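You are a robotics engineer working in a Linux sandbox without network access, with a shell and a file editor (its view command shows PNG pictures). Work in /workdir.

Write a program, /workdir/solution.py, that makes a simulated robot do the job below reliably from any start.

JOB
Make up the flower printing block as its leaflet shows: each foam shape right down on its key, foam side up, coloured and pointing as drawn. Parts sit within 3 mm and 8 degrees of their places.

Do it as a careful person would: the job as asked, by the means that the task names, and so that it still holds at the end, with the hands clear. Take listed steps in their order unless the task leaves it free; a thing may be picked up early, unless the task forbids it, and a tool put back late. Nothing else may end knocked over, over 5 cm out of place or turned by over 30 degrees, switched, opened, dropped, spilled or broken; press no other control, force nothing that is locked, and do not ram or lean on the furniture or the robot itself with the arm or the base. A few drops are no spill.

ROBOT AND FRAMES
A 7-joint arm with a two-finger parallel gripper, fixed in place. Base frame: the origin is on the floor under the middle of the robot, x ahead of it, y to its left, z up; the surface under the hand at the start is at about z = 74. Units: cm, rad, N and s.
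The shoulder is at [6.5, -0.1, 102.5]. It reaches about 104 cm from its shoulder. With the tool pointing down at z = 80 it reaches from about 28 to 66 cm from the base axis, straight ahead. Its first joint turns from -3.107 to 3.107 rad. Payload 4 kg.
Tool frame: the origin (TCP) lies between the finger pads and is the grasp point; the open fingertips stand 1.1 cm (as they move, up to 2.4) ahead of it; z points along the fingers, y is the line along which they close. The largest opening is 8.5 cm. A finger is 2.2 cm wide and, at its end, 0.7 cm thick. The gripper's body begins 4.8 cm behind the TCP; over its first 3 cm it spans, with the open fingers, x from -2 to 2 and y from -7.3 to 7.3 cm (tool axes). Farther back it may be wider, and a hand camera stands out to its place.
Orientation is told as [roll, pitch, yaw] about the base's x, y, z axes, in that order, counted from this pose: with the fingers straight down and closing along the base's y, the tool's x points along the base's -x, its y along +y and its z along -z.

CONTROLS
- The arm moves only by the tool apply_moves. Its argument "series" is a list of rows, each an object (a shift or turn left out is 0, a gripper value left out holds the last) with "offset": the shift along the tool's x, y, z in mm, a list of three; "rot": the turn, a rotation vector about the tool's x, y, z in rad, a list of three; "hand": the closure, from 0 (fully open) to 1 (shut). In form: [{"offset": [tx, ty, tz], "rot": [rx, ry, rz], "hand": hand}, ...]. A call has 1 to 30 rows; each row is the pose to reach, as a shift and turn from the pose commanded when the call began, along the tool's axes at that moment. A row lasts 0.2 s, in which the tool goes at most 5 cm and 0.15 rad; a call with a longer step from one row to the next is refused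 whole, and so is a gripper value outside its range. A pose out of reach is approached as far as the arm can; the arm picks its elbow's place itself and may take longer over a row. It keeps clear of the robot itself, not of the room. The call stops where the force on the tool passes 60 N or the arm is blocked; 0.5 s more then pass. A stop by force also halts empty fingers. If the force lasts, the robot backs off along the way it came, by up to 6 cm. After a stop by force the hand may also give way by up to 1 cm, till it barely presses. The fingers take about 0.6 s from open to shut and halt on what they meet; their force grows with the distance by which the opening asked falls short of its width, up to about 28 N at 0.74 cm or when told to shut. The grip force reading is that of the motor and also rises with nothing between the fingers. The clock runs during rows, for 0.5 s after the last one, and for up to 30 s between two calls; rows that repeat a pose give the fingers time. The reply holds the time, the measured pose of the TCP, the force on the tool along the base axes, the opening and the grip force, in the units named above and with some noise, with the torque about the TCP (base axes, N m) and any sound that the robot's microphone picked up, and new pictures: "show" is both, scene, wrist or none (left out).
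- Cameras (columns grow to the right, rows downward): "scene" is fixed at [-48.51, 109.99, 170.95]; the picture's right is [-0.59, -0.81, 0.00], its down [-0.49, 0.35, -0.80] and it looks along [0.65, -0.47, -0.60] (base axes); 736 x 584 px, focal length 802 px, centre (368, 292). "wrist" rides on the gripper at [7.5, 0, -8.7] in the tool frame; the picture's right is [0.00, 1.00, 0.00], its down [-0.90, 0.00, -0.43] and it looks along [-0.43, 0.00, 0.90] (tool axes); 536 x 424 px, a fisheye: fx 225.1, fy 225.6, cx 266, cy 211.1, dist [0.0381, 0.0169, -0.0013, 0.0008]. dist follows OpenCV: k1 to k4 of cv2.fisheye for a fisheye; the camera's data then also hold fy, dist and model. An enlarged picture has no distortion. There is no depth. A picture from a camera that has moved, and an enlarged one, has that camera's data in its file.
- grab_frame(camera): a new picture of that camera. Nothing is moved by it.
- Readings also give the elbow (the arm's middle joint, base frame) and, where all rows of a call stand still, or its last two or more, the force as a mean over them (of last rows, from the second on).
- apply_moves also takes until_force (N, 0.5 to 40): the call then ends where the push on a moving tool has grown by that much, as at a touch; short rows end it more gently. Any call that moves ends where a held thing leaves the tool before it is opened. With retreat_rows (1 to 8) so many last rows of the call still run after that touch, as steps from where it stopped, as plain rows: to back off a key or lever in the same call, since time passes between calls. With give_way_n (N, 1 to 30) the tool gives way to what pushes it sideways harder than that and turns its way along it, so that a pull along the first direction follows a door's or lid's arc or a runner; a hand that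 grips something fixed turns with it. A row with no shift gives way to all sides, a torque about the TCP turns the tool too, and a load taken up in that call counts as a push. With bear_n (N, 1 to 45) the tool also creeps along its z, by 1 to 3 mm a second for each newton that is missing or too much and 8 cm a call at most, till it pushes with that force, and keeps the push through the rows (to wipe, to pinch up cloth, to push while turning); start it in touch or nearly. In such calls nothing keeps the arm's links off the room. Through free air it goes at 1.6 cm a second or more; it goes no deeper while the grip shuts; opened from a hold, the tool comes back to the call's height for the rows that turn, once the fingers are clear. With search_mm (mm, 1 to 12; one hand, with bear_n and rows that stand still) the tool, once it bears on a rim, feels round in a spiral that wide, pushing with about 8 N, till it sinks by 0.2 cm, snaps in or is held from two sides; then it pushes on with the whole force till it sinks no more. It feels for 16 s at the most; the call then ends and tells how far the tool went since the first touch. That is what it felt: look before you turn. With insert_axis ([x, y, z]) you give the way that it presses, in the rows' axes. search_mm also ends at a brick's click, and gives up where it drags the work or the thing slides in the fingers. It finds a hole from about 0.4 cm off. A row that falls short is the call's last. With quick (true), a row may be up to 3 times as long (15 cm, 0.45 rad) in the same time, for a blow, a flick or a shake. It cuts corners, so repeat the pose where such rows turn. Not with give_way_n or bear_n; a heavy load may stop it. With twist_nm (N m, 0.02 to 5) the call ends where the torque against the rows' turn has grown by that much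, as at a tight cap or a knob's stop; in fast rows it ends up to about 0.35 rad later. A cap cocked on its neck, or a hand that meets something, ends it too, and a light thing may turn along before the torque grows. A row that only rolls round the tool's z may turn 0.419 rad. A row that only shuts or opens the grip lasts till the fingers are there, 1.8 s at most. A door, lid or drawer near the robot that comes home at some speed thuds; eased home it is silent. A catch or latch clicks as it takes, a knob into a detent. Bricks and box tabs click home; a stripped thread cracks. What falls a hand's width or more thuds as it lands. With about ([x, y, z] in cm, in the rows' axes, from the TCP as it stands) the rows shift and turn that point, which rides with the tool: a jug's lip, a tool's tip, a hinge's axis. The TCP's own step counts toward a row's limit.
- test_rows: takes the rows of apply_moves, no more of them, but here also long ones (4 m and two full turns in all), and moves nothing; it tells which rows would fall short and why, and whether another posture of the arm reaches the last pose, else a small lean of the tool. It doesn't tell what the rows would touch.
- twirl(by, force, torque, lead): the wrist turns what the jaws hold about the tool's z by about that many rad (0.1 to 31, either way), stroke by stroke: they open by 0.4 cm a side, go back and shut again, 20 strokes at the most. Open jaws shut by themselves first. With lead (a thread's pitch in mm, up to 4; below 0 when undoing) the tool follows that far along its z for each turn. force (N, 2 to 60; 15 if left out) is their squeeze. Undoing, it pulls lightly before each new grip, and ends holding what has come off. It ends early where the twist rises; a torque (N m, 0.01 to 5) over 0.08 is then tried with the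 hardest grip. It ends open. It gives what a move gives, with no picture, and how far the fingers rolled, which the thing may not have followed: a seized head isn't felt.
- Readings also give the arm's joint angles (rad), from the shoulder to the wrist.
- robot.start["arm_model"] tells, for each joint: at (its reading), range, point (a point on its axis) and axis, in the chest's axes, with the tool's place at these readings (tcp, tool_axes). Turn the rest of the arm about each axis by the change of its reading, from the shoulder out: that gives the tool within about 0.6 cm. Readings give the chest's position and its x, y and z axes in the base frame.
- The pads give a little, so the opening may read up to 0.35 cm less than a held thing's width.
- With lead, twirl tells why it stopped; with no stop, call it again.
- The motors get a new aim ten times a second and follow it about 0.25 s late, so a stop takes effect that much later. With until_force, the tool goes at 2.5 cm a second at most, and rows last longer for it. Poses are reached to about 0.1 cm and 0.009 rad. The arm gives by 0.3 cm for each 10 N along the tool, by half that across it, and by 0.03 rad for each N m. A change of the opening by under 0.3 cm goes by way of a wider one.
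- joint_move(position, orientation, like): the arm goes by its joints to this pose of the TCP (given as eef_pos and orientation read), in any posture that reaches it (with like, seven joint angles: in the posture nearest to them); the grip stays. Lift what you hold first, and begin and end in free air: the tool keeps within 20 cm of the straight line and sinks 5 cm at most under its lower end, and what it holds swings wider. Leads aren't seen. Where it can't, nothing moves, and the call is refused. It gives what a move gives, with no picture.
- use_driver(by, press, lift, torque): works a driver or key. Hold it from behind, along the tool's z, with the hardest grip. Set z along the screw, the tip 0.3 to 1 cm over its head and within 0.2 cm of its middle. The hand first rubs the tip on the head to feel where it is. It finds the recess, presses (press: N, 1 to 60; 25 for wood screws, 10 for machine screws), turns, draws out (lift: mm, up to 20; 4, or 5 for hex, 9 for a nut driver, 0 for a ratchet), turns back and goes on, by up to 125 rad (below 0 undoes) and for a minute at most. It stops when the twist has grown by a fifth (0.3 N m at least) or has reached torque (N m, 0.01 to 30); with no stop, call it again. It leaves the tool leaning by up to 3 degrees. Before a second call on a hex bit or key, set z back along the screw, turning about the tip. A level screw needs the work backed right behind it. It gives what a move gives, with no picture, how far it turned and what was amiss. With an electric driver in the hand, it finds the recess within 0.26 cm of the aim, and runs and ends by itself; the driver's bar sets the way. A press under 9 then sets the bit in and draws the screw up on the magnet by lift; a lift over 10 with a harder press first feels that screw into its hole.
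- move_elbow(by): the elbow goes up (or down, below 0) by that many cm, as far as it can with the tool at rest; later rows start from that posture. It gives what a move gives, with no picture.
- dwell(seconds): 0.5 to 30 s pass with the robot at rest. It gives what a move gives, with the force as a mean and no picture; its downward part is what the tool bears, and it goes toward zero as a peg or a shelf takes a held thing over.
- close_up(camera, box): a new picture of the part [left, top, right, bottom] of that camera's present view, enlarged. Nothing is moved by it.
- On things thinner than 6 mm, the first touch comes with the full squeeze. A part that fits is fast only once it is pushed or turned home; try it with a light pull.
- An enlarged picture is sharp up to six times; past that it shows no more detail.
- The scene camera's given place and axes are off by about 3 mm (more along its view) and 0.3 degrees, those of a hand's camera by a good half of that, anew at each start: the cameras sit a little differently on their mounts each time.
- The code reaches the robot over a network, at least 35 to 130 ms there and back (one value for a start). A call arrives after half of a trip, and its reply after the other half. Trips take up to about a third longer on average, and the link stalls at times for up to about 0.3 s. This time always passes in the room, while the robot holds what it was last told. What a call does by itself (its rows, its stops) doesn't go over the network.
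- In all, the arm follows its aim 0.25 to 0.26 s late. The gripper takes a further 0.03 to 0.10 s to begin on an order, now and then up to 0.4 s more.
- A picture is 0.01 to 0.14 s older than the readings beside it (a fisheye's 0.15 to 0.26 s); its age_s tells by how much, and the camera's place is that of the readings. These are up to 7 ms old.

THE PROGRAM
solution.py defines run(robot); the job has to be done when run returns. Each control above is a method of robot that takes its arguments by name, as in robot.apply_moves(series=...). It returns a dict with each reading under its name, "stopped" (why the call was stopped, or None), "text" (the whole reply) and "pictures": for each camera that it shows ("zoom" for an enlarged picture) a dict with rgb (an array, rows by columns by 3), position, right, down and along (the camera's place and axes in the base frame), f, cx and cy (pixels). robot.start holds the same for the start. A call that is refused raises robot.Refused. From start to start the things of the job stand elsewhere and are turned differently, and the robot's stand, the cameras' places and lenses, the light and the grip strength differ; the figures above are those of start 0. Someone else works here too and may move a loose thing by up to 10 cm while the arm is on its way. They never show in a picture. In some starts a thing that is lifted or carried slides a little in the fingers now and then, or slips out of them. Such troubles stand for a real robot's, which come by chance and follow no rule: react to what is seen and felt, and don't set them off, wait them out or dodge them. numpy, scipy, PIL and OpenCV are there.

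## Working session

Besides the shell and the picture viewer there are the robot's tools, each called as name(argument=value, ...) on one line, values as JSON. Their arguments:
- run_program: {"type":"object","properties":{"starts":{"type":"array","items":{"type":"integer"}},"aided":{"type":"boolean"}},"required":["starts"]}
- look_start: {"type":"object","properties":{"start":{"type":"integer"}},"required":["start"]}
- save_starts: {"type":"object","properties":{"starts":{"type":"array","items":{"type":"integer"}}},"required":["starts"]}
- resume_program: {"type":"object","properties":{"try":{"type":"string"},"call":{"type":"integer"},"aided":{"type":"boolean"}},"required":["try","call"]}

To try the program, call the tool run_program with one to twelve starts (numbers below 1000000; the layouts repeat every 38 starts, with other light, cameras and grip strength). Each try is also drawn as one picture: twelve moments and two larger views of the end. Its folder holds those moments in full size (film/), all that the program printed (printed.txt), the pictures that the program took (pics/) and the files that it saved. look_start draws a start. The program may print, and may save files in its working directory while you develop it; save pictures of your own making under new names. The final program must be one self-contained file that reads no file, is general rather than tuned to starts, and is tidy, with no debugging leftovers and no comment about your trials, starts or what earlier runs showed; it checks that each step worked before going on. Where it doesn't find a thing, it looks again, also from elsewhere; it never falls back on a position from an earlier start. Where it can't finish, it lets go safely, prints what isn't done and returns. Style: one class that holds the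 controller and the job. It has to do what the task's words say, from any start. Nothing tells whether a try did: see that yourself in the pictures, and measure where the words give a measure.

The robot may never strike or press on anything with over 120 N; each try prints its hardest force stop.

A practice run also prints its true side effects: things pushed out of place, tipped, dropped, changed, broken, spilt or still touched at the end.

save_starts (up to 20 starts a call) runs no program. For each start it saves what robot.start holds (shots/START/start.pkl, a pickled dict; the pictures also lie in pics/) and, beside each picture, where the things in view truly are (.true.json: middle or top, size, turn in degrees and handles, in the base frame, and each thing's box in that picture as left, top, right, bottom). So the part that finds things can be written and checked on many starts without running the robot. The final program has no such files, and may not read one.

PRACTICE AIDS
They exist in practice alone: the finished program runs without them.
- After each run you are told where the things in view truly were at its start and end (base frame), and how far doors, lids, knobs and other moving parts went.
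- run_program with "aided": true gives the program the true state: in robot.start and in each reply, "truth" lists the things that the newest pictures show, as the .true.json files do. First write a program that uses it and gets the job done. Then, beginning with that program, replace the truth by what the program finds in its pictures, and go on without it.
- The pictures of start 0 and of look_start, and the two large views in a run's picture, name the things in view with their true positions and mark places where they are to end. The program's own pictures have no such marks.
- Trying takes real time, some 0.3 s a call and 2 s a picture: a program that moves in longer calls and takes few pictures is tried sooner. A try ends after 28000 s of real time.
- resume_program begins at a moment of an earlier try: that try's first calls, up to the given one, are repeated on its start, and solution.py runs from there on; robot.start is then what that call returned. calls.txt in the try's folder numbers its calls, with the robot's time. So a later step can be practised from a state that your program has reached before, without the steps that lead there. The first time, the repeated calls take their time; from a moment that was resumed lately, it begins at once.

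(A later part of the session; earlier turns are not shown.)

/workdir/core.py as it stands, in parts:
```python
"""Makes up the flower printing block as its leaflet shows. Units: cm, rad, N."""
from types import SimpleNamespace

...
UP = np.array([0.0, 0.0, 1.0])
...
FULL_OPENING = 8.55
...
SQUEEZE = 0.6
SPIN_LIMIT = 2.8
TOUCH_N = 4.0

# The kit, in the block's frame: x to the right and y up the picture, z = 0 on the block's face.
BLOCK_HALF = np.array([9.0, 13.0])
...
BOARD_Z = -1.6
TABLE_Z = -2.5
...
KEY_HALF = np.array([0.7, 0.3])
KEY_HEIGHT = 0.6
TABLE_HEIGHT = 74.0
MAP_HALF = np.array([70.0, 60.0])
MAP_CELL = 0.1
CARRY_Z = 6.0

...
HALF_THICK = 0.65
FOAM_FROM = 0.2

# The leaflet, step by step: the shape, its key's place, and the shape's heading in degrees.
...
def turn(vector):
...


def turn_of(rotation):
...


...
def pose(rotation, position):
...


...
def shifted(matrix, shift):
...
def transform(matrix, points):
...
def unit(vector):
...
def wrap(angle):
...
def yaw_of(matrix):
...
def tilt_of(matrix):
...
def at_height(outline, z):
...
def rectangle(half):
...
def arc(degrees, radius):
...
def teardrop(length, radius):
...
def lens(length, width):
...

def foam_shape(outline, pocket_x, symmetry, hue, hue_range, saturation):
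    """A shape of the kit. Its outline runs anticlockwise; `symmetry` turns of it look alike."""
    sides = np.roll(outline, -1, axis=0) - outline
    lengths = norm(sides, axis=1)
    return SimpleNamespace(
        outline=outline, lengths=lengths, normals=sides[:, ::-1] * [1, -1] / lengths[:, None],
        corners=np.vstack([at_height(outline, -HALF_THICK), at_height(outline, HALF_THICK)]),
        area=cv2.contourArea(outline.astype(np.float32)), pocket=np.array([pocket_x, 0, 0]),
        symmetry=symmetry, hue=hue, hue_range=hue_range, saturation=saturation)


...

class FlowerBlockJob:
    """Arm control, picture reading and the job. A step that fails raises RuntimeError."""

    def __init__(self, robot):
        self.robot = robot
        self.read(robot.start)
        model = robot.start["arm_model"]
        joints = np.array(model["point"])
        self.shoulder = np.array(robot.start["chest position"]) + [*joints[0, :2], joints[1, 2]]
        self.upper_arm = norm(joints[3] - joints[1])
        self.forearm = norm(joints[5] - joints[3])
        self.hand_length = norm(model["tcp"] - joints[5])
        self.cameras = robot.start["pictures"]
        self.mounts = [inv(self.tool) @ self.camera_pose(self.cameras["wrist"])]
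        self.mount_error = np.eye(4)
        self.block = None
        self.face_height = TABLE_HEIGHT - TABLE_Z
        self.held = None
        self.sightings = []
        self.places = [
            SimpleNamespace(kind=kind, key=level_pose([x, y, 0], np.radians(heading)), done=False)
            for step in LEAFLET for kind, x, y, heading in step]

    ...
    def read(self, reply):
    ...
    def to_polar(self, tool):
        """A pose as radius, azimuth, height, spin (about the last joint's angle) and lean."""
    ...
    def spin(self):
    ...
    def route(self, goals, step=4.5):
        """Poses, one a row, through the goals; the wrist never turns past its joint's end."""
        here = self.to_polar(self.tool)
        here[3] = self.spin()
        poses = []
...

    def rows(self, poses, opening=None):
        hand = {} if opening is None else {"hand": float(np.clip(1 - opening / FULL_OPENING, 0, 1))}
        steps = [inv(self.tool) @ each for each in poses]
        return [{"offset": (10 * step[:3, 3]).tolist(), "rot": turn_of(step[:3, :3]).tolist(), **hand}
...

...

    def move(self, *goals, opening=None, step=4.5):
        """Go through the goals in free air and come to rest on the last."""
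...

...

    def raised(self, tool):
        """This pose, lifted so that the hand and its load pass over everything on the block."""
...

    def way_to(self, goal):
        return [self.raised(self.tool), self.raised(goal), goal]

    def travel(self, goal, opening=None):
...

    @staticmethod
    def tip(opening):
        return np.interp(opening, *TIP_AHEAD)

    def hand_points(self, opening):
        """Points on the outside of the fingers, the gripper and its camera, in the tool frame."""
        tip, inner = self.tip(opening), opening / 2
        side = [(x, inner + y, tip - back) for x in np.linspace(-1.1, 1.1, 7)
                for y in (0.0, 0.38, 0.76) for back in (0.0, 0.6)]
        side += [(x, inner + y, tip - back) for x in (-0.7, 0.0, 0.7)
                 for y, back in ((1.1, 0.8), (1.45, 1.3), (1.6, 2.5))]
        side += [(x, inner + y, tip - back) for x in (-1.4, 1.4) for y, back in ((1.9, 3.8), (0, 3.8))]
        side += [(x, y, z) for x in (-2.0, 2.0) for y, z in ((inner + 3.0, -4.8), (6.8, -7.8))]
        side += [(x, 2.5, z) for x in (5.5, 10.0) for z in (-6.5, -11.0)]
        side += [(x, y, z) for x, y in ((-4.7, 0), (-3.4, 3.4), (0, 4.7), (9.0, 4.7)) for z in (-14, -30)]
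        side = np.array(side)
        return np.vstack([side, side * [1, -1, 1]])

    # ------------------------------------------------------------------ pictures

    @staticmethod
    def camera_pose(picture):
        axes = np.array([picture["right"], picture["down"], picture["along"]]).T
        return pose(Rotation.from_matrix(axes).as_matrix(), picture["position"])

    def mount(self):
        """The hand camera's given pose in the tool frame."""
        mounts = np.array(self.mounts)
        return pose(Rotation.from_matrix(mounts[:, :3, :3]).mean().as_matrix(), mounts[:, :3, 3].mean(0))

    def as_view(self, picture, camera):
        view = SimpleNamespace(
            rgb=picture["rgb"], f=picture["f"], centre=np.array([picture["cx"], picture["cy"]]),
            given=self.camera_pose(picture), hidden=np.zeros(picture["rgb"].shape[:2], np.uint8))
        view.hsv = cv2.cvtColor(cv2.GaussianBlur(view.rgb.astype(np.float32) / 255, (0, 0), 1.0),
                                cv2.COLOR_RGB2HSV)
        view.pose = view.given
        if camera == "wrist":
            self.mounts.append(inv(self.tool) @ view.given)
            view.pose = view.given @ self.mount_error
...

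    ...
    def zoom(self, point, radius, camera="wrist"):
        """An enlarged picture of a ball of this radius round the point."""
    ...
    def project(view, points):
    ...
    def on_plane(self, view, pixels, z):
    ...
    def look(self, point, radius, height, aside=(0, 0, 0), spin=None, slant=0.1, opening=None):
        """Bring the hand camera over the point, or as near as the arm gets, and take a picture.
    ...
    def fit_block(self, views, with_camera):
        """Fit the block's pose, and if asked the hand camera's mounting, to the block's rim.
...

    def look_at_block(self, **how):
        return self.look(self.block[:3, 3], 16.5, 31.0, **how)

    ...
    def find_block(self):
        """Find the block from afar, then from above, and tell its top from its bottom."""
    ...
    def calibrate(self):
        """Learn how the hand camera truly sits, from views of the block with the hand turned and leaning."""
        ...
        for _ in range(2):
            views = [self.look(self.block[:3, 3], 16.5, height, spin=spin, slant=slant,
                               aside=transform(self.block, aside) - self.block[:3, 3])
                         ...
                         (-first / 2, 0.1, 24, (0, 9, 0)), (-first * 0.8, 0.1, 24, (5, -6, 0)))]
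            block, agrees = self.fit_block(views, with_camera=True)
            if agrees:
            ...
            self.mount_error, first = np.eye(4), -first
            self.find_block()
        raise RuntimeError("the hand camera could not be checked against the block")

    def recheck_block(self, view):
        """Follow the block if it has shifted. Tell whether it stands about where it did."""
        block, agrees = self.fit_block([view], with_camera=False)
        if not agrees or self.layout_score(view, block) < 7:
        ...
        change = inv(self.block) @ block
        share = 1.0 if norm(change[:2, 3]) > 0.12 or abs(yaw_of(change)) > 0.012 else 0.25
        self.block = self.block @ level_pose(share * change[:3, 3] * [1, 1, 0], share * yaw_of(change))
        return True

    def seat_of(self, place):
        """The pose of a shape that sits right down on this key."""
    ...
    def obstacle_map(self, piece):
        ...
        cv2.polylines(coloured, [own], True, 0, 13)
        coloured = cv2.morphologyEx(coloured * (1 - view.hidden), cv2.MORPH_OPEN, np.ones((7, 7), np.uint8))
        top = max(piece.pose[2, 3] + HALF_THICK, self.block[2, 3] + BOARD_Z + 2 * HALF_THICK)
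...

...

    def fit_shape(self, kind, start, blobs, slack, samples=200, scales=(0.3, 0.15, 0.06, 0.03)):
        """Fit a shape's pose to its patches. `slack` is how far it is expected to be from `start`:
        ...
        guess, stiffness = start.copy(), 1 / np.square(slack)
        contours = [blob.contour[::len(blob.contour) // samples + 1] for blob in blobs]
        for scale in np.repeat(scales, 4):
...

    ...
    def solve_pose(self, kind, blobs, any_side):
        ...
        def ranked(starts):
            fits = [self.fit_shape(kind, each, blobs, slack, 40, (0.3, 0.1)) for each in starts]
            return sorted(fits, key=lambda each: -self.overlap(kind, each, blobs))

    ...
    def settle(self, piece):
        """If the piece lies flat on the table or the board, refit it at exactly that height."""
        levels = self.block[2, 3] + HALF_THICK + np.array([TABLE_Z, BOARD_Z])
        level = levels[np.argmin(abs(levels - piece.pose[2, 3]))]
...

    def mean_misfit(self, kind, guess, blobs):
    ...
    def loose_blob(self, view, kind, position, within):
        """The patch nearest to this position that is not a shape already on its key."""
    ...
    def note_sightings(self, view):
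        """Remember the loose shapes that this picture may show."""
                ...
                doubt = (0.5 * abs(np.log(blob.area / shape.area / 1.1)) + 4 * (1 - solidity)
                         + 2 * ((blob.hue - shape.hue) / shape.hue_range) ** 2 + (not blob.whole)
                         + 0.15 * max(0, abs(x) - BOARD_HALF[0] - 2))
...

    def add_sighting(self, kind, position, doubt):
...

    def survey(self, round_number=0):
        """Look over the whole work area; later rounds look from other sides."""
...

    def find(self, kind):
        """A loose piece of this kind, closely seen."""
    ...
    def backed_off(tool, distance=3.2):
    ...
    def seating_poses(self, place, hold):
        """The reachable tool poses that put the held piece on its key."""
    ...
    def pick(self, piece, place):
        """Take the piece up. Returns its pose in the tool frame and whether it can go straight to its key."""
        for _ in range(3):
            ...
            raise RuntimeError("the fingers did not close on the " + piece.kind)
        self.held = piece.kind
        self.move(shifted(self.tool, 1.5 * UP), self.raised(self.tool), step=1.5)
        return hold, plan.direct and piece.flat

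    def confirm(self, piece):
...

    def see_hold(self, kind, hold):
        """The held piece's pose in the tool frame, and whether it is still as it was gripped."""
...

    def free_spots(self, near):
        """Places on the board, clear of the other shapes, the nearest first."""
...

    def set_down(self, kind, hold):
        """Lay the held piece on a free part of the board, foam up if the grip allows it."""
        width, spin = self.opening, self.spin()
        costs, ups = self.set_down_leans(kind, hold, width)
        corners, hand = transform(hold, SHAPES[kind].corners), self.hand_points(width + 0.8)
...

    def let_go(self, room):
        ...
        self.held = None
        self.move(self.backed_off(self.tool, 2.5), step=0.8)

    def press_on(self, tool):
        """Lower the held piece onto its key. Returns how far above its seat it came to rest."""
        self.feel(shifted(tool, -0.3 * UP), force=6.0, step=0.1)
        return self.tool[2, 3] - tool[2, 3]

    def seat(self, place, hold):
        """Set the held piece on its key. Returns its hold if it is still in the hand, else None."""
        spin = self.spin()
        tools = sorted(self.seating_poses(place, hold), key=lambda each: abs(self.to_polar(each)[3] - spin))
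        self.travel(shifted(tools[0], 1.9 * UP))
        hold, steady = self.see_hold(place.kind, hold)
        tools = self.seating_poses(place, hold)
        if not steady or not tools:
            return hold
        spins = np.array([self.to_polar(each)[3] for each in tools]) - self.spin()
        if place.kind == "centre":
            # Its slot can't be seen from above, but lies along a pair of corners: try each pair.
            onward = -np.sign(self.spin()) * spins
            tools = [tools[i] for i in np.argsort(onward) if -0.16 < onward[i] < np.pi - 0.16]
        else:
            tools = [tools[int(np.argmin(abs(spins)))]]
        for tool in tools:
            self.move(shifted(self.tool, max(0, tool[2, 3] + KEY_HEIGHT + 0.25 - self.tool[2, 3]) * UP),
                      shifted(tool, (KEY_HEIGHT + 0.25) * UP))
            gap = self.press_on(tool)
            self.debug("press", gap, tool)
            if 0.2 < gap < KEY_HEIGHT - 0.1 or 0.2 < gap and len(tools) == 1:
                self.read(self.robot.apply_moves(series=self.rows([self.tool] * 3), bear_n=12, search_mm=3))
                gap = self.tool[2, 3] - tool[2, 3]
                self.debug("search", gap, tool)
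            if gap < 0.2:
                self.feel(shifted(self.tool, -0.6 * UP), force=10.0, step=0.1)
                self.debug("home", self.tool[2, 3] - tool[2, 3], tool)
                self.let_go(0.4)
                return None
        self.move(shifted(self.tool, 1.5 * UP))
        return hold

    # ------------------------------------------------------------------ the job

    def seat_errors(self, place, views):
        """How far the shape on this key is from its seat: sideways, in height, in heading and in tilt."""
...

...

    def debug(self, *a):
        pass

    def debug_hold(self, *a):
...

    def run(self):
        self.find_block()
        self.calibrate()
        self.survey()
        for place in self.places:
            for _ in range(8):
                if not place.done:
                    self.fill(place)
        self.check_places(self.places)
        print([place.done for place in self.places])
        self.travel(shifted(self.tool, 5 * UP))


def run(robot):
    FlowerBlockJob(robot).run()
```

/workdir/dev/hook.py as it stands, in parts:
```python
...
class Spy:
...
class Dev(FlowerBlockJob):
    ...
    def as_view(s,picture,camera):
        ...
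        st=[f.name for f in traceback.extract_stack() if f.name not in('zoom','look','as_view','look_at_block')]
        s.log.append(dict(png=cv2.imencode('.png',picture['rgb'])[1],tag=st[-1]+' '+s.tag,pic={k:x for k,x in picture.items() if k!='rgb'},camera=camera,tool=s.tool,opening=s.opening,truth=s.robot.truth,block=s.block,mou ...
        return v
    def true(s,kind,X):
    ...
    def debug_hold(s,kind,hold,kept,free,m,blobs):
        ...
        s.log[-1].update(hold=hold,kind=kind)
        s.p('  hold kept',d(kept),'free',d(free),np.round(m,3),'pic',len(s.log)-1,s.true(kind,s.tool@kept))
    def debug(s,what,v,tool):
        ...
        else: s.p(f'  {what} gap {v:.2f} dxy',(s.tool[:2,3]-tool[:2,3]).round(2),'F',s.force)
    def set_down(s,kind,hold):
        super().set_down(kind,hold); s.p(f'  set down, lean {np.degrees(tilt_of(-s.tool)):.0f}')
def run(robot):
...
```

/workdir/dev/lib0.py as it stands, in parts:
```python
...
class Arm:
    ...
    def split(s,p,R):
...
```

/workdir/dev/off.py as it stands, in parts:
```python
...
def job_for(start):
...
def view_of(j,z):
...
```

```bash
cd /workdir && cp core.py dev/core_v1.py && python - <<'EOF'
s=open('core.py').read()
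def rep(a,b,n=1):
    global s
    assert s.count(a)>=1,a
    if n==1: assert s.count(a)==1,('multi',a)
    s=s.replace(a,b)
def between(a,b,new):
    global s
    i=s.index(a); k=s.index(b,i); s=s[:i]+new+s[k:]
rep("FOAM_FROM = 0.2\n","FOAM_FROM = 0.25\n")
rep("CARRY_Z = 6.0","CARRY_Z = 5.5")
between("def foam_shape(","class FlowerBlockJob",'''def foam_shape(outline, pocket_x, symmetry, hues, saturation):
    """A shape of the kit. Its outline runs anticlockwise; `symmetry` turns of it look alike.

    `hues` are the foam's lowest, usual and highest hue, `saturation` its lowest."""
    sides = np.roll(outline, -1, axis=0) - outline
    lengths = norm(sides, axis=1)
    return SimpleNamespace(
        outline=outline, lengths=lengths, normals=sides[:, ::-1] * [1, -1] / lengths[:, None],
        corners=np.vstack([at_height(outline, -HALF_THICK), at_height(outline, HALF_THICK)]),
        area=cv2.contourArea(outline.astype(np.float32)), pocket=np.array([pocket_x, 0, 0]),
        symmetry=symmetry, hues=hues, saturation=saturation)


POT_OUTLINE = np.array([[2.7, 1.7], [-2.7, 1.7], [-1.9, -1.7], [1.9, -1.7]])
SHAPES = {
    "centre": foam_shape(arc(np.arange(0, 360, 18), 1.7), 0.0, 20, (38, 47, 62), 0.62),
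    "purple petal": foam_shape(teardrop(4.4, 1.3), 0.6, 1, (242, 266, 302), 0.33),
    "pink petal": foam_shape(teardrop(4.4, 1.3), 0.6, 1, (314, 336, 358), 0.4),
    "pot": foam_shape(POT_OUTLINE, 0.0, 1, (8, 18, 25), 0.64),
    "leaf": foam_shape(lens(4.8, 2.3), 0.0, 2, (72, 108, 150), 0.36),
    "stem": foam_shape(rectangle([2.8, 0.7]), 0.0, 2, (80, 138, 178), 0.28),
    "raindrop": foam_shape(teardrop(3.6, 1.1), 0.5, 1, (195, 215, 232), 0.45),
}


''')
rep("""        self.read(robot.start)
""","""        self.read(robot.start)
        self.aim = self.tool
""")
rep("""        here = self.to_polar(self.tool)
        here[3] = self.spin()""","""        here = self.to_polar(self.aim)
        here[3] = self.spin() + wrap(here[3] - self.spin())""")
rep("steps = [inv(self.tool) @ each for each in poses]","steps = [inv(self.aim) @ each for each in poses]")
between("    def move(self","    def raised(self",'''    def command(self, poses, opening=None, **options):
        """One call of rows. Keeps track of the commanded pose, from which the next rows count."""
        stopped = self.read(self.robot.apply_moves(series=self.rows(poses, opening), **options))
        lag = inv(poses[-1]) @ self.tool
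        share = 1.0 if stopped or "bear_n" in options or norm(lag[:3, 3]) > 0.6 else 0.25
        self.aim = poses[-1] @ pose(turn(share * turn_of(lag[:3, :3])), share * lag[:3, 3])
        if stopped and "left the tool" in stopped:
            raise RuntimeError("the shape slipped out of the fingers")
        return stopped

    def move(self, *goals, opening=None, step=4.5):
        """Go through the goals in free air and come to rest on the last."""
        poses = self.route(goals, step)
        poses.append(poses[-1])
        for first in range(0, len(poses), 30):
            stopped = self.command(poses[first:first + 30], opening)
            if stopped:
                raise RuntimeError(stopped)
        if norm(self.tool[:3, 3] - goals[-1][:3, 3]) > 1.0:
            raise RuntimeError("the arm fell short of its goal")

    def feel(self, goal, force, step):
        """Go slowly to the goal unless the hand meets something; tell whether it did."""
        poses = self.route([goal], step)
        return any(self.command(poses[first:first + 30], until_force=force)
                   for first in range(0, len(poses), 30))

    def set_opening(self, opening):
        self.command([self.aim], opening)

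''')
rep("TOUCH_N = 4.0\n","")
rep("return [self.raised(self.tool), self.raised(goal), goal]","return [self.raised(self.aim), self.raised(goal), goal]")
between("            views = [self.look(self.block[:3, 3], 16.5, height","            block, agrees = self.fit_block(views, with_camera=True)",'''            views = [self.look(transform(self.block, [0, y, 0]), radius, height, spin=share * first,
                               slant=slant, aside=self.block[:3, :3] @ aside)
                     for share, slant, y, radius, height, aside in CALIBRATION_VIEWS]
''')
rep('''# The kit, in the block's frame''','''# Views of the block by which the hand camera is checked: the share of the wrist's travel, the slant,
# the place looked at along the block, the radius shown, and the camera's height and offset.
CALIBRATION_VIEWS = [
    (1.0, 0.2, 0, 16.5, 27, (0, 0, 0)), (1.0, 0.1, 0, 16.5, 24, (0, -9, 0)),
    (0.7, 0.3, -6, 14.0, 15, (0, 0, 0)), (0.5, 0.1, 0, 16.5, 24, (6, 5, 0)),
    (0.1, 0.3, 6, 14.0, 15, (0, 0, 0)), (0.0, 0.15, 0, 16.5, 33, (0, 0, 0)),
    (0.0, 0.1, 0, 16.5, 24, (-6, -7, 0)), (-0.5, 0.3, -6, 14.0, 15, (0, 0, 0)),
    (-0.5, 0.1, 0, 16.5, 24, (0, 9, 0)), (-0.8, 0.1, 0, 16.5, 24, (5, -6, 0)),
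    (-1.0, 0.3, 6, 14.0, 15, (0, 0, 0)),
]

# The kit, in the block's frame''')
between("    @staticmethod\n    def foam_mask","    @staticmethod\n    def foam_edges",'''    @staticmethod
    def foam_mask(view, kind):
        shape = SHAPES[kind]
        hue, saturation, value = cv2.split(view.hsv)
        coloured = (shape.hues[0] < hue) & (hue < shape.hues[2]) & (saturation > shape.saturation)
        return (coloured & (value > 0.015) & (view.hidden == 0)).astype(np.uint8)

    @staticmethod
    def border(patch, hidden):
        """Points on a patch's border in mixed order, and whether none of it is hidden or cut off."""
        unseen = cv2.copyMakeBorder(hidden[1:-1, 1:-1], 1, 1, 1, 1, cv2.BORDER_CONSTANT, value=1)
        unseen = cv2.dilate(unseen, np.ones((7, 7), np.uint8))
        points = np.vstack([np.argwhere(np.diff(patch, axis=1)) + [0, 0.5],
                            np.argwhere(np.diff(patch, axis=0)) + [0.5, 0]])
        clear = unseen[tuple(points.astype(int).T)] == 0
        return np.random.default_rng(0).permutation(points[clear, ::-1]), clear.all()

    def blobs(self, view, kind, z):
        """Patches of this shape's colour and of a possible size, taken to lie at height z."""
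        shape, mask = SHAPES[kind], self.foam_mask(view, kind)
        found = []
        for contour in cv2.findContours(mask, cv2.RETR_EXTERNAL, cv2.CHAIN_APPROX_NONE)[0]:
            if len(contour) < 16:
                continue
            outline = self.on_plane(view, contour[:, 0], z)[:, :2].astype(np.float32)
            area, length = cv2.contourArea(outline), max(cv2.minAreaRect(outline)[1])
            if not (0.25 < area < 2.0 * shape.area and 1.0 < length < 8.5):
                continue
            patch = cv2.drawContours(np.zeros_like(mask), [contour], 0, 1, cv2.FILLED)
            border, whole = self.border(patch, view.hidden)
            off_hue = abs(np.median(view.hsv[..., 0][patch > 0]) - shape.hues[1])
            if len(border) > 15 and off_hue < 20:
                pixel = np.argwhere(patch).mean(0)[::-1]
                found.append(SimpleNamespace(
                    view=view, mask=patch, contour=border, whole=whole, pixel=pixel, outline=outline,
                    position=self.on_plane(view, pixel, z)[0], area=area, off_hue=off_hue))
        return found

''')
rep("contours = [blob.contour[::len(blob.contour) // samples + 1] for blob in blobs]","contours = [blob.contour[:samples] for blob in blobs]")
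rep("blobs, slack, 40, (0.3, 0.1))","blobs, slack, 60, (0.3, 0.1))")
rep("slack, samples=200,","slack, samples=300,")
rep("2 * ((blob.hue - shape.hue) / shape.hue_range) ** 2","(blob.off_hue / 14) ** 2")
rep("np.array([TABLE_Z, BOARD_Z])","np.array([TABLE_Z, BOARD_Z, 0.0])")
rep("coloured = cv2.morphologyEx(coloured * (1 - view.hidden), cv2.MORPH_OPEN","coloured = cv2.morphologyEx(coloured, cv2.MORPH_OPEN")

between("    def see_hold(self","    def free_spots(",'''    def see_hold(self):
        """Measure how the held piece sits in the fingers; tell whether it was seen well."""
        kind, hold = self.held.kind, self.held.pose
        corners = SHAPES[kind].corners
        view = self.zoom(transform(self.tool @ hold, 0.5 * UP), 4.0)
        view.pose = inv(view.tool) @ view.pose
        around = self.project(view, transform(hold, corners * [1.1, 1.2, 1] + 0.5 * np.sign(corners)))
        near = cv2.fillConvexPoly(np.zeros_like(view.hidden), cv2.convexHull(around.astype(np.int32)), 1)
        mask = cv2.morphologyEx(self.foam_mask(view, kind) * near, cv2.MORPH_OPEN, np.ones((5, 5), np.uint8))
        contours = cv2.findContours(mask, cv2.RETR_EXTERNAL, cv2.CHAIN_APPROX_NONE)[0]
        mask = cv2.drawContours(np.zeros_like(mask), sorted(contours, key=cv2.contourArea)[-1:], -1, 1, cv2.FILLED)
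        blobs = [SimpleNamespace(view=view, mask=mask, contour=self.border(mask, view.hidden | (1 - near))[0])]
        if len(blobs[0].contour) < 60:
            return False
        scales = (0.3, 0.1, 0.04, 0.02)
        kept = self.fit_shape(kind, hold, blobs, [0.5, 0.1, 0.01, 0.01, 0.01, 0.3], scales=scales)
        free = self.fit_shape(kind, kept, blobs, [1, 0.2, 0.3, 0.02, 0.3, 0.4], scales=scales)
        misfits = [self.mean_misfit(kind, each, blobs) for each in (kept, free)]
        self.debug_hold(kind, hold, kept, free, misfits, blobs)
        slid = abs(free[2, 3] - kept[2, 3]) > 0.22 or tilt_of(inv(kept) @ free) > 0.06
        found = free if slid and misfits[1] < misfits[0] - 0.006 else kept
        if min(misfits) > 0.05:
            return False
        across = transform(found, corners)[:, 1]
        self.held.pose = shifted(found, [0, -0.7 * (across.min() + across.max()) / 2, 0])
        return True

''')
rep('''        """Take the piece up. Returns its pose in the tool frame and whether it can go straight to its key."""''','''        """Take the piece up, and tell whether it can go straight to its key."""''')
rep('''        self.held = piece.kind
        self.move(shifted(self.tool, 1.5 * UP), self.raised(self.tool), step=1.5)
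        return hold, plan.direct and piece.flat
''','''        self.held = SimpleNamespace(kind=piece.kind, pose=hold, width=self.opening)
        inward = unit((self.block[:3, 3] - self.tool[:3, 3]) * [1, 1, 0])
        self.move(shifted(self.aim, 2.0 * UP), self.raised(shifted(self.aim, 1.5 * inward)), step=1.5)
        return plan.direct and piece.flat
''')
rep('''    def set_down(self, kind, hold):''','''    def set_down(self):''')
rep('''        width, spin = self.opening, self.spin()
        costs, ups''','''        kind, hold, width, spin = self.held.kind, self.held.pose, self.held.width, self.spin()
        costs, ups''')
rep("self.move(self.backed_off(self.tool, 2.5), step=0.8)","self.move(self.backed_off(self.aim, 2.5), step=0.8)")
between("    def press_on(self","    # ------------------------------------------------------------------ the job",'''    def press_on(self, tool):
        """Lower the held piece onto its key. Returns how far above its seat it came to rest."""
        clear = tool[2, 3] + KEY_HEIGHT + 0.35
        self.move(shifted(self.aim, max(0, clear - self.aim[2, 3]) * UP),
                  shifted(tool, (max(clear, self.aim[2, 3]) - tool[2, 3]) * UP))
        self.feel(shifted(tool, -0.2 * UP), force=7.0, step=0.12)
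        self.debug("press", self.tool[2, 3] - tool[2, 3], tool)
        return self.tool[2, 3] - tool[2, 3]

    def work_in(self, tool):
        """Feel round for the key with the piece bearing on it. Returns the gap that is left."""
        self.command([self.aim] * 3, bear_n=10, search_mm=3)
        self.debug("search", self.tool[2, 3] - tool[2, 3], tool)
        return self.tool[2, 3] - tool[2, 3]

    def seat(self, place):
        """Set the held piece on its key and let go; tell whether it went down."""
        def nearest_first(tools):
            return sorted(tools, key=lambda each: abs(self.to_polar(each)[3] - self.spin()))

        self.travel(shifted(nearest_first(self.seating_poses(place, self.held.pose))[0], 1.9 * UP))
        tools = self.see_hold() and nearest_first(self.seating_poses(place, self.held.pose))
        if not tools or tilt_of(-tools[0]) > 0.15:
            return False
        if place.kind == "centre":
            # Its slot can't be seen from above, but lies along a pair of corners: try each pair.
            onward = [-np.sign(self.spin()) * (self.to_polar(each)[3] - self.spin()) for each in tools]
            tools = [tools[i] for i in np.argsort(onward) if -0.16 < onward[i] < np.pi - 0.16]
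        else:
            tools = tools[:1]
        gaps = []
        for tool in tools:
            gaps.append(self.press_on(tool))
            if gaps[-1] < KEY_HEIGHT - 0.15:
                break
        tool, gap = tools[int(np.argmin(gaps))], gaps[-1]
        if gap > min(gaps):
            gap = self.press_on(tool)
        if SEATED_GAP < gap < KEY_HEIGHT + 0.3:
            gap = self.work_in(tool)
        if gap > SEATED_GAP:
            self.move(shifted(self.aim, 1.5 * UP))
            return False
        self.feel(shifted(self.aim, -0.6 * UP), force=8.0, step=0.1)
        self.debug("home", self.tool[2, 3] - tool[2, 3], tool)
        self.let_go(0.4)
        return True

''')
rep("KEY_HEIGHT = 0.6\n","KEY_HEIGHT = 0.6\nSEATED_GAP = 0.25\n")
between("    def seat_errors(self","    def debug(self",'''    def is_seated(self, place, views):
        """Whether these views show the right shape lying level on the block's face, over this key."""
        seat = self.seat_of(place)
        top = transform(seat, HALF_THICK * UP)
        blobs = []
        for view in views:
            near = [blob for blob in self.blobs(view, place.kind, top[2]) if norm(blob.position - top) < 1.5]
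            blobs += [max(near, key=lambda blob: blob.area)] if near else []
        if len(blobs) < len(views):
            return False
        found = self.fit_shape(place.kind, seat, blobs, [1, 1, 0.5, 1e-4, 1e-4, 0.5])
        error = inv(seat) @ found
        heading = 0.0 if place.kind == "centre" else abs(yaw_of(error))
        misfit = self.mean_misfit(place.kind, found, blobs)
        self.debug("check " + place.kind, np.r_[error[:3, 3], heading, misfit].round(3), None)
        return bool(norm(error[:2, 3]) < 0.3 and error[2, 3] < 0.2 and heading < 0.13 and misfit < 0.045)

    def check_places(self, places):
        """Look at these places from two sides, and note which of them hold their shapes properly."""
        middle = np.mean([self.seat_of(place)[:3, 3] for place in places], axis=0)
        radius = 4.0 + max(norm(self.seat_of(place)[:3, 3] - middle) for place in places)
        across = unit(np.cross(UP, middle - self.shoulder))
        views = [self.look(middle, radius, 16 + radius, aside=side * (6 + radius / 3) * across, opening=6.0)
                 for side in (1, -1)]
        self.recheck_block()
        for place in places:
            place.done = self.is_seated(place, views)
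            if not place.done:
                self.add_sighting(place.kind, transform(self.seat_of(place), HALF_THICK * UP), -1.0)

    def fill(self, place, piece):
        """Take the piece and set it on its key, or else lay it ready for a better grip."""
        if not self.pick(piece, place):
            self.see_hold()
            self.set_down()
        elif self.seat(place):
            self.check_places([place])
        else:
            self.set_down()
            self.recheck_block()

    def free_hand(self):
        """Put down what the hand holds, without dropping it, and draw the hand clear."""
        if self.held and self.opening > self.held.width - SQUEEZE / 2:
            try:
                self.set_down()
            except self.troubles:
                floor = self.block[2, 3] + TABLE_Z + self.tip(self.opening)
                self.feel(shifted(self.aim, (floor - self.aim[2, 3]) * UP), force=4.0, step=0.3)
        self.held = None
        self.let_go(0.4)

    def recover(self, kind):
        """After a mishap: free the hand, and look where the piece has got to."""
        point = self.tool[:3, 3] * [1, 1, 0] + (self.block[2, 3] - 0.5) * UP
        self.free_hand()
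        for aside in ((0, 0, 0), *at_height(arc([0, 120, 240], 14.0), 0)):
            view = self.look(point, 15.0, 26.0, aside=aside, opening=FULL_OPENING)
            self.note_sightings(view)
            blob = self.loose_blob(view, kind, point, 13.0)
            if blob:
                self.add_sighting(kind, blob.position, -0.5)
                break
        self.recheck_block()

    def complete(self, place):
        """Work at one place until its shape is seen to sit there."""
        for _ in range(ATTEMPTS):
            if place.done:
                return
            try:
                piece = self.find(place.kind)
                if piece is None:
                    print("No loose %s is to be seen." % place.kind)
                    return
                self.fill(place, piece)
            except self.troubles as trouble:
                print("Trying again: %s." % trouble)
                with suppress(*self.troubles):
                    self.recover(place.kind)

''')
between("    def run(self):","def run(robot):",'''    def run(self):
        try:
            self.find_block()
            self.calibrate()
            self.survey()
            for _ in range(3):
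                for place in self.places:
                    self.complete(place)
                for group in (self.places[:7], self.places[7:11], self.places[11:]):
                    self.check_places(group)
                if all(place.done for place in self.places):
                    break
        except self.troubles as trouble:
            print("Stopped: %s." % trouble)
        with suppress(*self.troubles):
            if self.held:
                self.free_hand()
            self.move(shifted(self.aim, max(0, self.face_height + 18 - self.aim[2, 3]) * UP))
        missing = [place.kind for place in self.places if not place.done]
        print("Not done: " + ", ".join(missing) if missing else "All shapes are on their keys.")


''')
rep("from types import SimpleNamespace","from contextlib import suppress\nfrom types import SimpleNamespace")
rep("        self.robot = robot\n","        self.robot = robot\n        self.troubles = (RuntimeError, robot.Refused)\n")
rep("SPIN_LIMIT = 2.8\n","SPIN_LIMIT = 2.8\nATTEMPTS = 10\n")
rep('''    def recheck_block(self, view):
        """Follow the block if it has shifted. Tell whether it stands about where it did."""
''','''    def recheck_block(self):
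        """Look at the block again, and follow it if it has shifted."""
        view = self.look_at_block()
''')
rep("""            self.find_block()
            return False
""","""            self.find_block()
            return
""")
rep("""share * yaw_of(change))
        return True
""","""share * yaw_of(change))
""")
rep("""    def look_at_block(self, **how):
        return self.look(self.block[:3, 3], 16.5, 31.0, **how)""","""    def look_at_block(self):
        return self.look(self.block[:3, 3], 16.5, 31.0)""")
rep("share = 1.0 if norm(change[:2, 3]) > 0.12 or abs(yaw_of(change)) > 0.012 else 0.25","share = 1.0 if norm(change[:2, 3]) > 0.08 or abs(yaw_of(change)) > 0.006 else 0.4")
open('core.py','w').write(s)

h=open('dev/hook.py').read()
i=h.index("    def recheck_block"); k=h.index("    def survey")
h=h[:i]+'''    def recheck_block(s):
        b=s.block; super().recheck_block(); c=inv(b)@s.block
        if norm(c[:2,3])>0.05: s.p('  block moved',c[:2,3].round(2),round(np.degrees(yaw_of(c)),2))
'''+h[k:]
h=h.replace("""    def set_down(s,kind,hold):
        super().set_down(kind,hold);""","""    def set_down(s):
        super().set_down();""")
h=h.replace("""'pic',len(s.log)-1,s.true(kind,s.tool@kept))""","""'mid',round(np.mean(np.sort(transform(kept,SHAPES[kind].corners)[:,1])[[0,-1]]),2),'pic',len(s.log)-1,s.true(kind,s.tool@kept))""")
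h=h.replace("""def run(robot):
    job=Dev(Spy(robot))
    try: job.run()
    finally:
        pickle.dump(job.log,open('log.pkl','wb')); job.p('END')""","""def run(robot):
    import io,contextlib
    job=Dev(Spy(robot)); out=io.StringIO()
    try:
        with contextlib.redirect_stdout(out): job.run()
    finally:
        open('out.txt','w').write(out.getvalue())
        pickle.dump(job.log,open('log.pkl','wb'))
        print('\\n'.join(l[:100] for l in out.getvalue().split('\\n') if l and l[0] not in '[ ')[-700:]); job.p('END')""")
h=h.replace("cv2.imencode('.png',picture['rgb'])[1]","cv2.imencode('.png',picture['rgb'],[cv2.IMWRITE_PNG_COMPRESSION,1])[1]")
open('dev/hook.py','w').write(h)
EOF
cd dev && cat > t4.py <<'EOF'
from off import *
import core
L=pickle.load(open('/workdir/runs/009_start11/log.pkl','rb'))
NAMES={'centre':'flower centre','purple petal':'purple petal','pink petal':'pink petal','pot':'pot shape','leaf':'leaf shape','stem':'flower stem','raindrop':'raindrop shape'}
j=job_for(11); out=[]
def dh(kind,hold,kept,free,m,blobs): out.append((kind,hold,kept,free,m,blobs))
j.debug_hold=dh
E=[]
for k,z in enumerate(L):
    if 'hold' not in z: continue
    v=view_of(j,z); j.zoom=lambda *a:v; tool=v.tool
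    j.held=SimpleNamespace(kind=z['kind'],pose=z['hold']); ok=j.see_hold(); kind,hold,kept,free,m,b=out[-1]
    t=min([t for t in z['truth'] if t['name']==NAMES[kind]],key=lambda t:norm(np.array(t['centre'])-(tool@kept)[:3,3]))
    if t['tilt']>1: continue
    c=transform(inv(tool),t['centre'])
    per=360/SHAPES[kind].symmetry;X=tool@j.held.pose
    E.append(np.r_[j.held.pose[:3,3]-c,free[:3,3]-c,(np.degrees(yaw_of(X))-t['yaw']+per/2)%per-per/2,np.degrees(tilt_of(inv(kept)@free)),m])
    if kind=='stem' or m[0]>.015: print(k,kind,ok,E[-1].round(3))
E=np.array(E); print(len(E)); print(E.mean(0).round(3)); print(E.std(0).round(3))
j.debug=lambda *a:out.append(a)
for k in range(len(L)-1):
    if L[k]['tag'].startswith('check') and L[k+1]['tag'].startswith('check'):
        kind=L[k]['tag'].split(' ',1)[1]
        V=[view_of(j,z) for z in L[k:k+2]]
        if k+2<len(L): v=view_of(j,L[k+2]); j.block=j.fit_block([v],False)[0]
        mid=j.on_plane(V[0],np.array([268,268]),77)[0]
        P=j.places if k+2==len(L) else [min(j.places,key=lambda p:norm(j.seat_of(p)[:3,3]-mid))]
        for p in P: print(k,j.is_seated(p,V),*out[-1][:2])
EOF
python t4.py
```

```text
158 stem False [-0.013  0.066 -0.092 -0.05   0.129  0.078  0.252  0.361  0.064  0.053]
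161 stem True [ 0.007  0.004  0.117 -0.015  0.112  0.155  0.811  0.457  0.05   0.049]
172 stem True [-0.054  0.037  0.024 -0.103  0.244  0.113  0.326  0.653  0.05   0.035]
183 stem True [ 0.028  0.062 -0.096 -0.065  0.105  0.046  0.776  0.915  0.052  0.047]
186 stem False [ 0.161 -0.004 -0.029 -0.062  0.056  0.045 -0.739  0.388  0.057  0.055]
189 stem False [-0.006  0.025  0.022 -0.011  0.146  0.08  -0.712  0.648  0.055  0.058]
33
[-0.026  0.005  0.034 -0.052  0.053  0.072  0.291  0.707  0.016  0.014]
[0.051 0.032 0.058 0.062 0.053 0.054 0.46  0.437 0.018 0.017]
20 True check centre [ 0.106  0.029 -0.17   0.     0.023]
29 True check purple petal [ 0.06   0.014 -0.093  0.017  0.007]
37 True check purple petal [-0.003 -0.007 -0.018  0.011  0.007]
50 True check purple petal [-0.07  -0.034 -0.029  0.002  0.007]
68 True check purple petal [-0.079  0.035 -0.059  0.003  0.008]
81 True check purple petal [-0.024  0.016 -0.036  0.001  0.006]
94 True check purple petal [-0.05   0.042 -0.119  0.007  0.01 ]
107 True check pink petal [-0.049 -0.036 -0.066  0.006  0.011]
115 True check pink petal [ 0.037 -0.002 -0.077  0.002  0.008]
126 True check pink petal [ 0.009 -0.036 -0.018  0.007  0.008]
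132 True check pink petal [ 0.036 -0.    -0.009  0.001  0.01 ]
138 True check pot [-0.04  -0.012 -0.153  0.003  0.011]
144 True check leaf [ 0.006 -0.005 -0.079  0.006  0.01 ]
153 True check leaf [-0.044 -0.09  -0.085  0.003  0.01 ]
162 True check stem [-0.007  0.018 -0.102  0.012  0.009]
173 True check stem [ 0.014  0.013 -0.047  0.004  0.007]
190 True check stem [-0.066  0.029 -0.102  0.023  0.01 ]
203 True check raindrop [-0.062  0.026 -0.134  0.002  0.01 ]
216 True check raindrop [ 0.071  0.06  -0.106  0.009  0.014]
229 True check raindrop [ 0.     0.069 -0.066  0.005  0.008]
232 False check centre [0.107 0.055 0.046 0.    0.065]
232 True check purple petal [ 0.033  0.045 -0.106  0.005  0.019]
232 True check purple petal [-0.046 -0.016 -0.102  0.005  0.024]
232 True check purple petal [-0.072  0.085 -0.02   0.002  0.022]
232 False check pink petal [-0.086  0.091  0.224  0.005  0.046]
232 True check pink petal [-0.016 -0.054  0.017  0.003  0.033]
232 True check pink petal [-0.037  0.015 -0.134  0.016  0.034]
232 True check pot [ 0.11   0.01  -0.291  0.004  0.03 ]
232 False check leaf [0.128 0.098 0.118 0.004 0.048]
232 True check leaf [-0.027 -0.095 -0.023  0.     0.04 ]
232 True check stem [ 0.022 -0.07  -0.079  0.017  0.034]
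232 True check raindrop [-0.029  0.001 -0.047  0.005  0.03 ]
232 True check raindrop [-0.126  0.019 -0.093  0.003  0.023]
```

```bash
cd /workdir/dev && cat > t3.py <<'EOF'
from off import *
L=pickle.load(open('/workdir/runs/009_start11/log.pkl','rb'))
j=job_for(11); ims=[]
for k in (158,20,232,233):
    z=L[k]; v=view_of(j,z)
    im=(255*(v.rgb[...,::-1]/255.)**.5).astype(np.uint8).copy()
    for kind in (['stem'] if k==158 else SHAPES):
        m=j.foam_mask(v,kind); cs=cv2.findContours(m,cv2.RETR_LIST,cv2.CHAIN_APPROX_NONE)[0]
        cv2.drawContours(im,cs,-1,(0,0,255) if kind!='centre' else (255,0,0),1)
    ims.append(cv2.resize(im,(536,536)))
cv2.imwrite('/tmp/a.png',np.vstack([np.hstack(ims[:2]),np.hstack(ims[2:])]))
EOF
python t3.py
```

```text
(no output)
```

View /tmp/a.png

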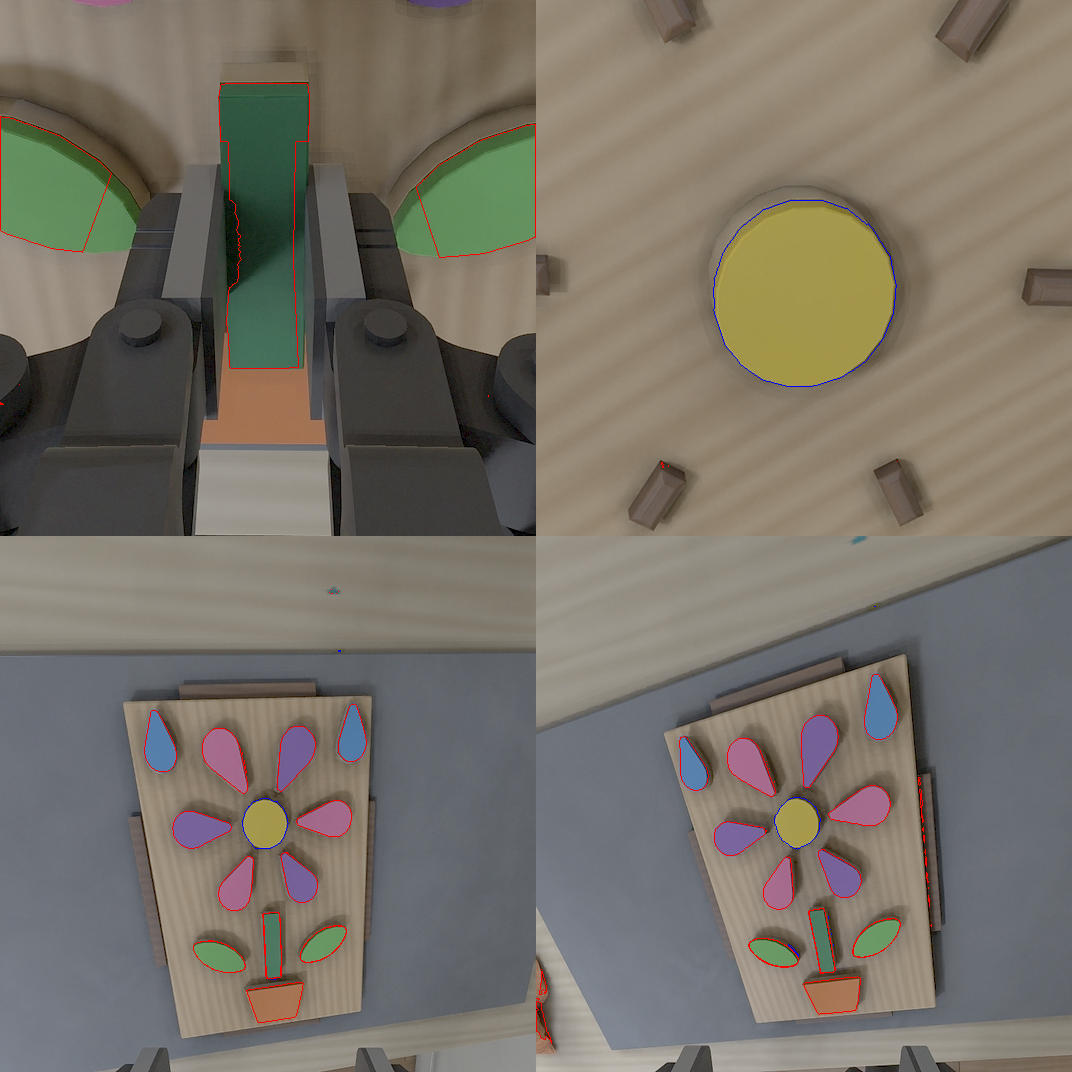

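```bash
cd /workdir && python - <<'EOF'
s=open('core.py').read()
def rep(a,b):
    global s
    assert s.count(a)==1,a
    s=s.replace(a,b)
rep("""            given=self.camera_pose(picture), hidden=np.zeros(picture["rgb"].shape[:2], np.uint8))
""","""            given=self.camera_pose(picture))
""")
rep("""        view.pose = view.given
""","""        view.hidden = (view.hsv[..., 2] < 0.018).astype(np.uint8)
        view.pose = view.given
""")
rep("(coloured & (value > 0.015) & (view.hidden == 0))","(coloured & (view.hidden == 0))")
rep("hue, saturation, value = cv2.split(view.hsv)","hue, saturation, _ = cv2.split(view.hsv)")
rep("and misfit < 0.045)","and misfit < 0.06)")
open('core.py','w').write(s)
EOF
cd dev && python t4.py | head -8; cd ..; cat core.py dev/hook.py > solution.py
```

```text
158 stem True [ 0.047  0.086 -0.09  -0.052  0.127  0.081  0.888  0.667  0.016  0.004]
161 stem True [ 0.007  0.003  0.117 -0.014  0.039  0.149  0.804  0.336  0.004  0.004]
172 stem True [-0.054  0.037  0.024 -0.094  0.078  0.085  0.314  0.409  0.005  0.003]
183 stem True [ 0.028  0.062 -0.095 -0.07   0.105  0.053  0.738  1.036  0.01   0.005]
186 stem True [-0.013  0.014 -0.027 -0.062  0.056  0.044  0.053  0.427  0.006  0.005]
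189 stem True [ 0.025  0.042  0.022 -0.015  0.083  0.082  0.068  0.624  0.005  0.004]
33
[-0.028  0.007  0.034 -0.05   0.043  0.07   0.366  0.717  0.007  0.005]
```

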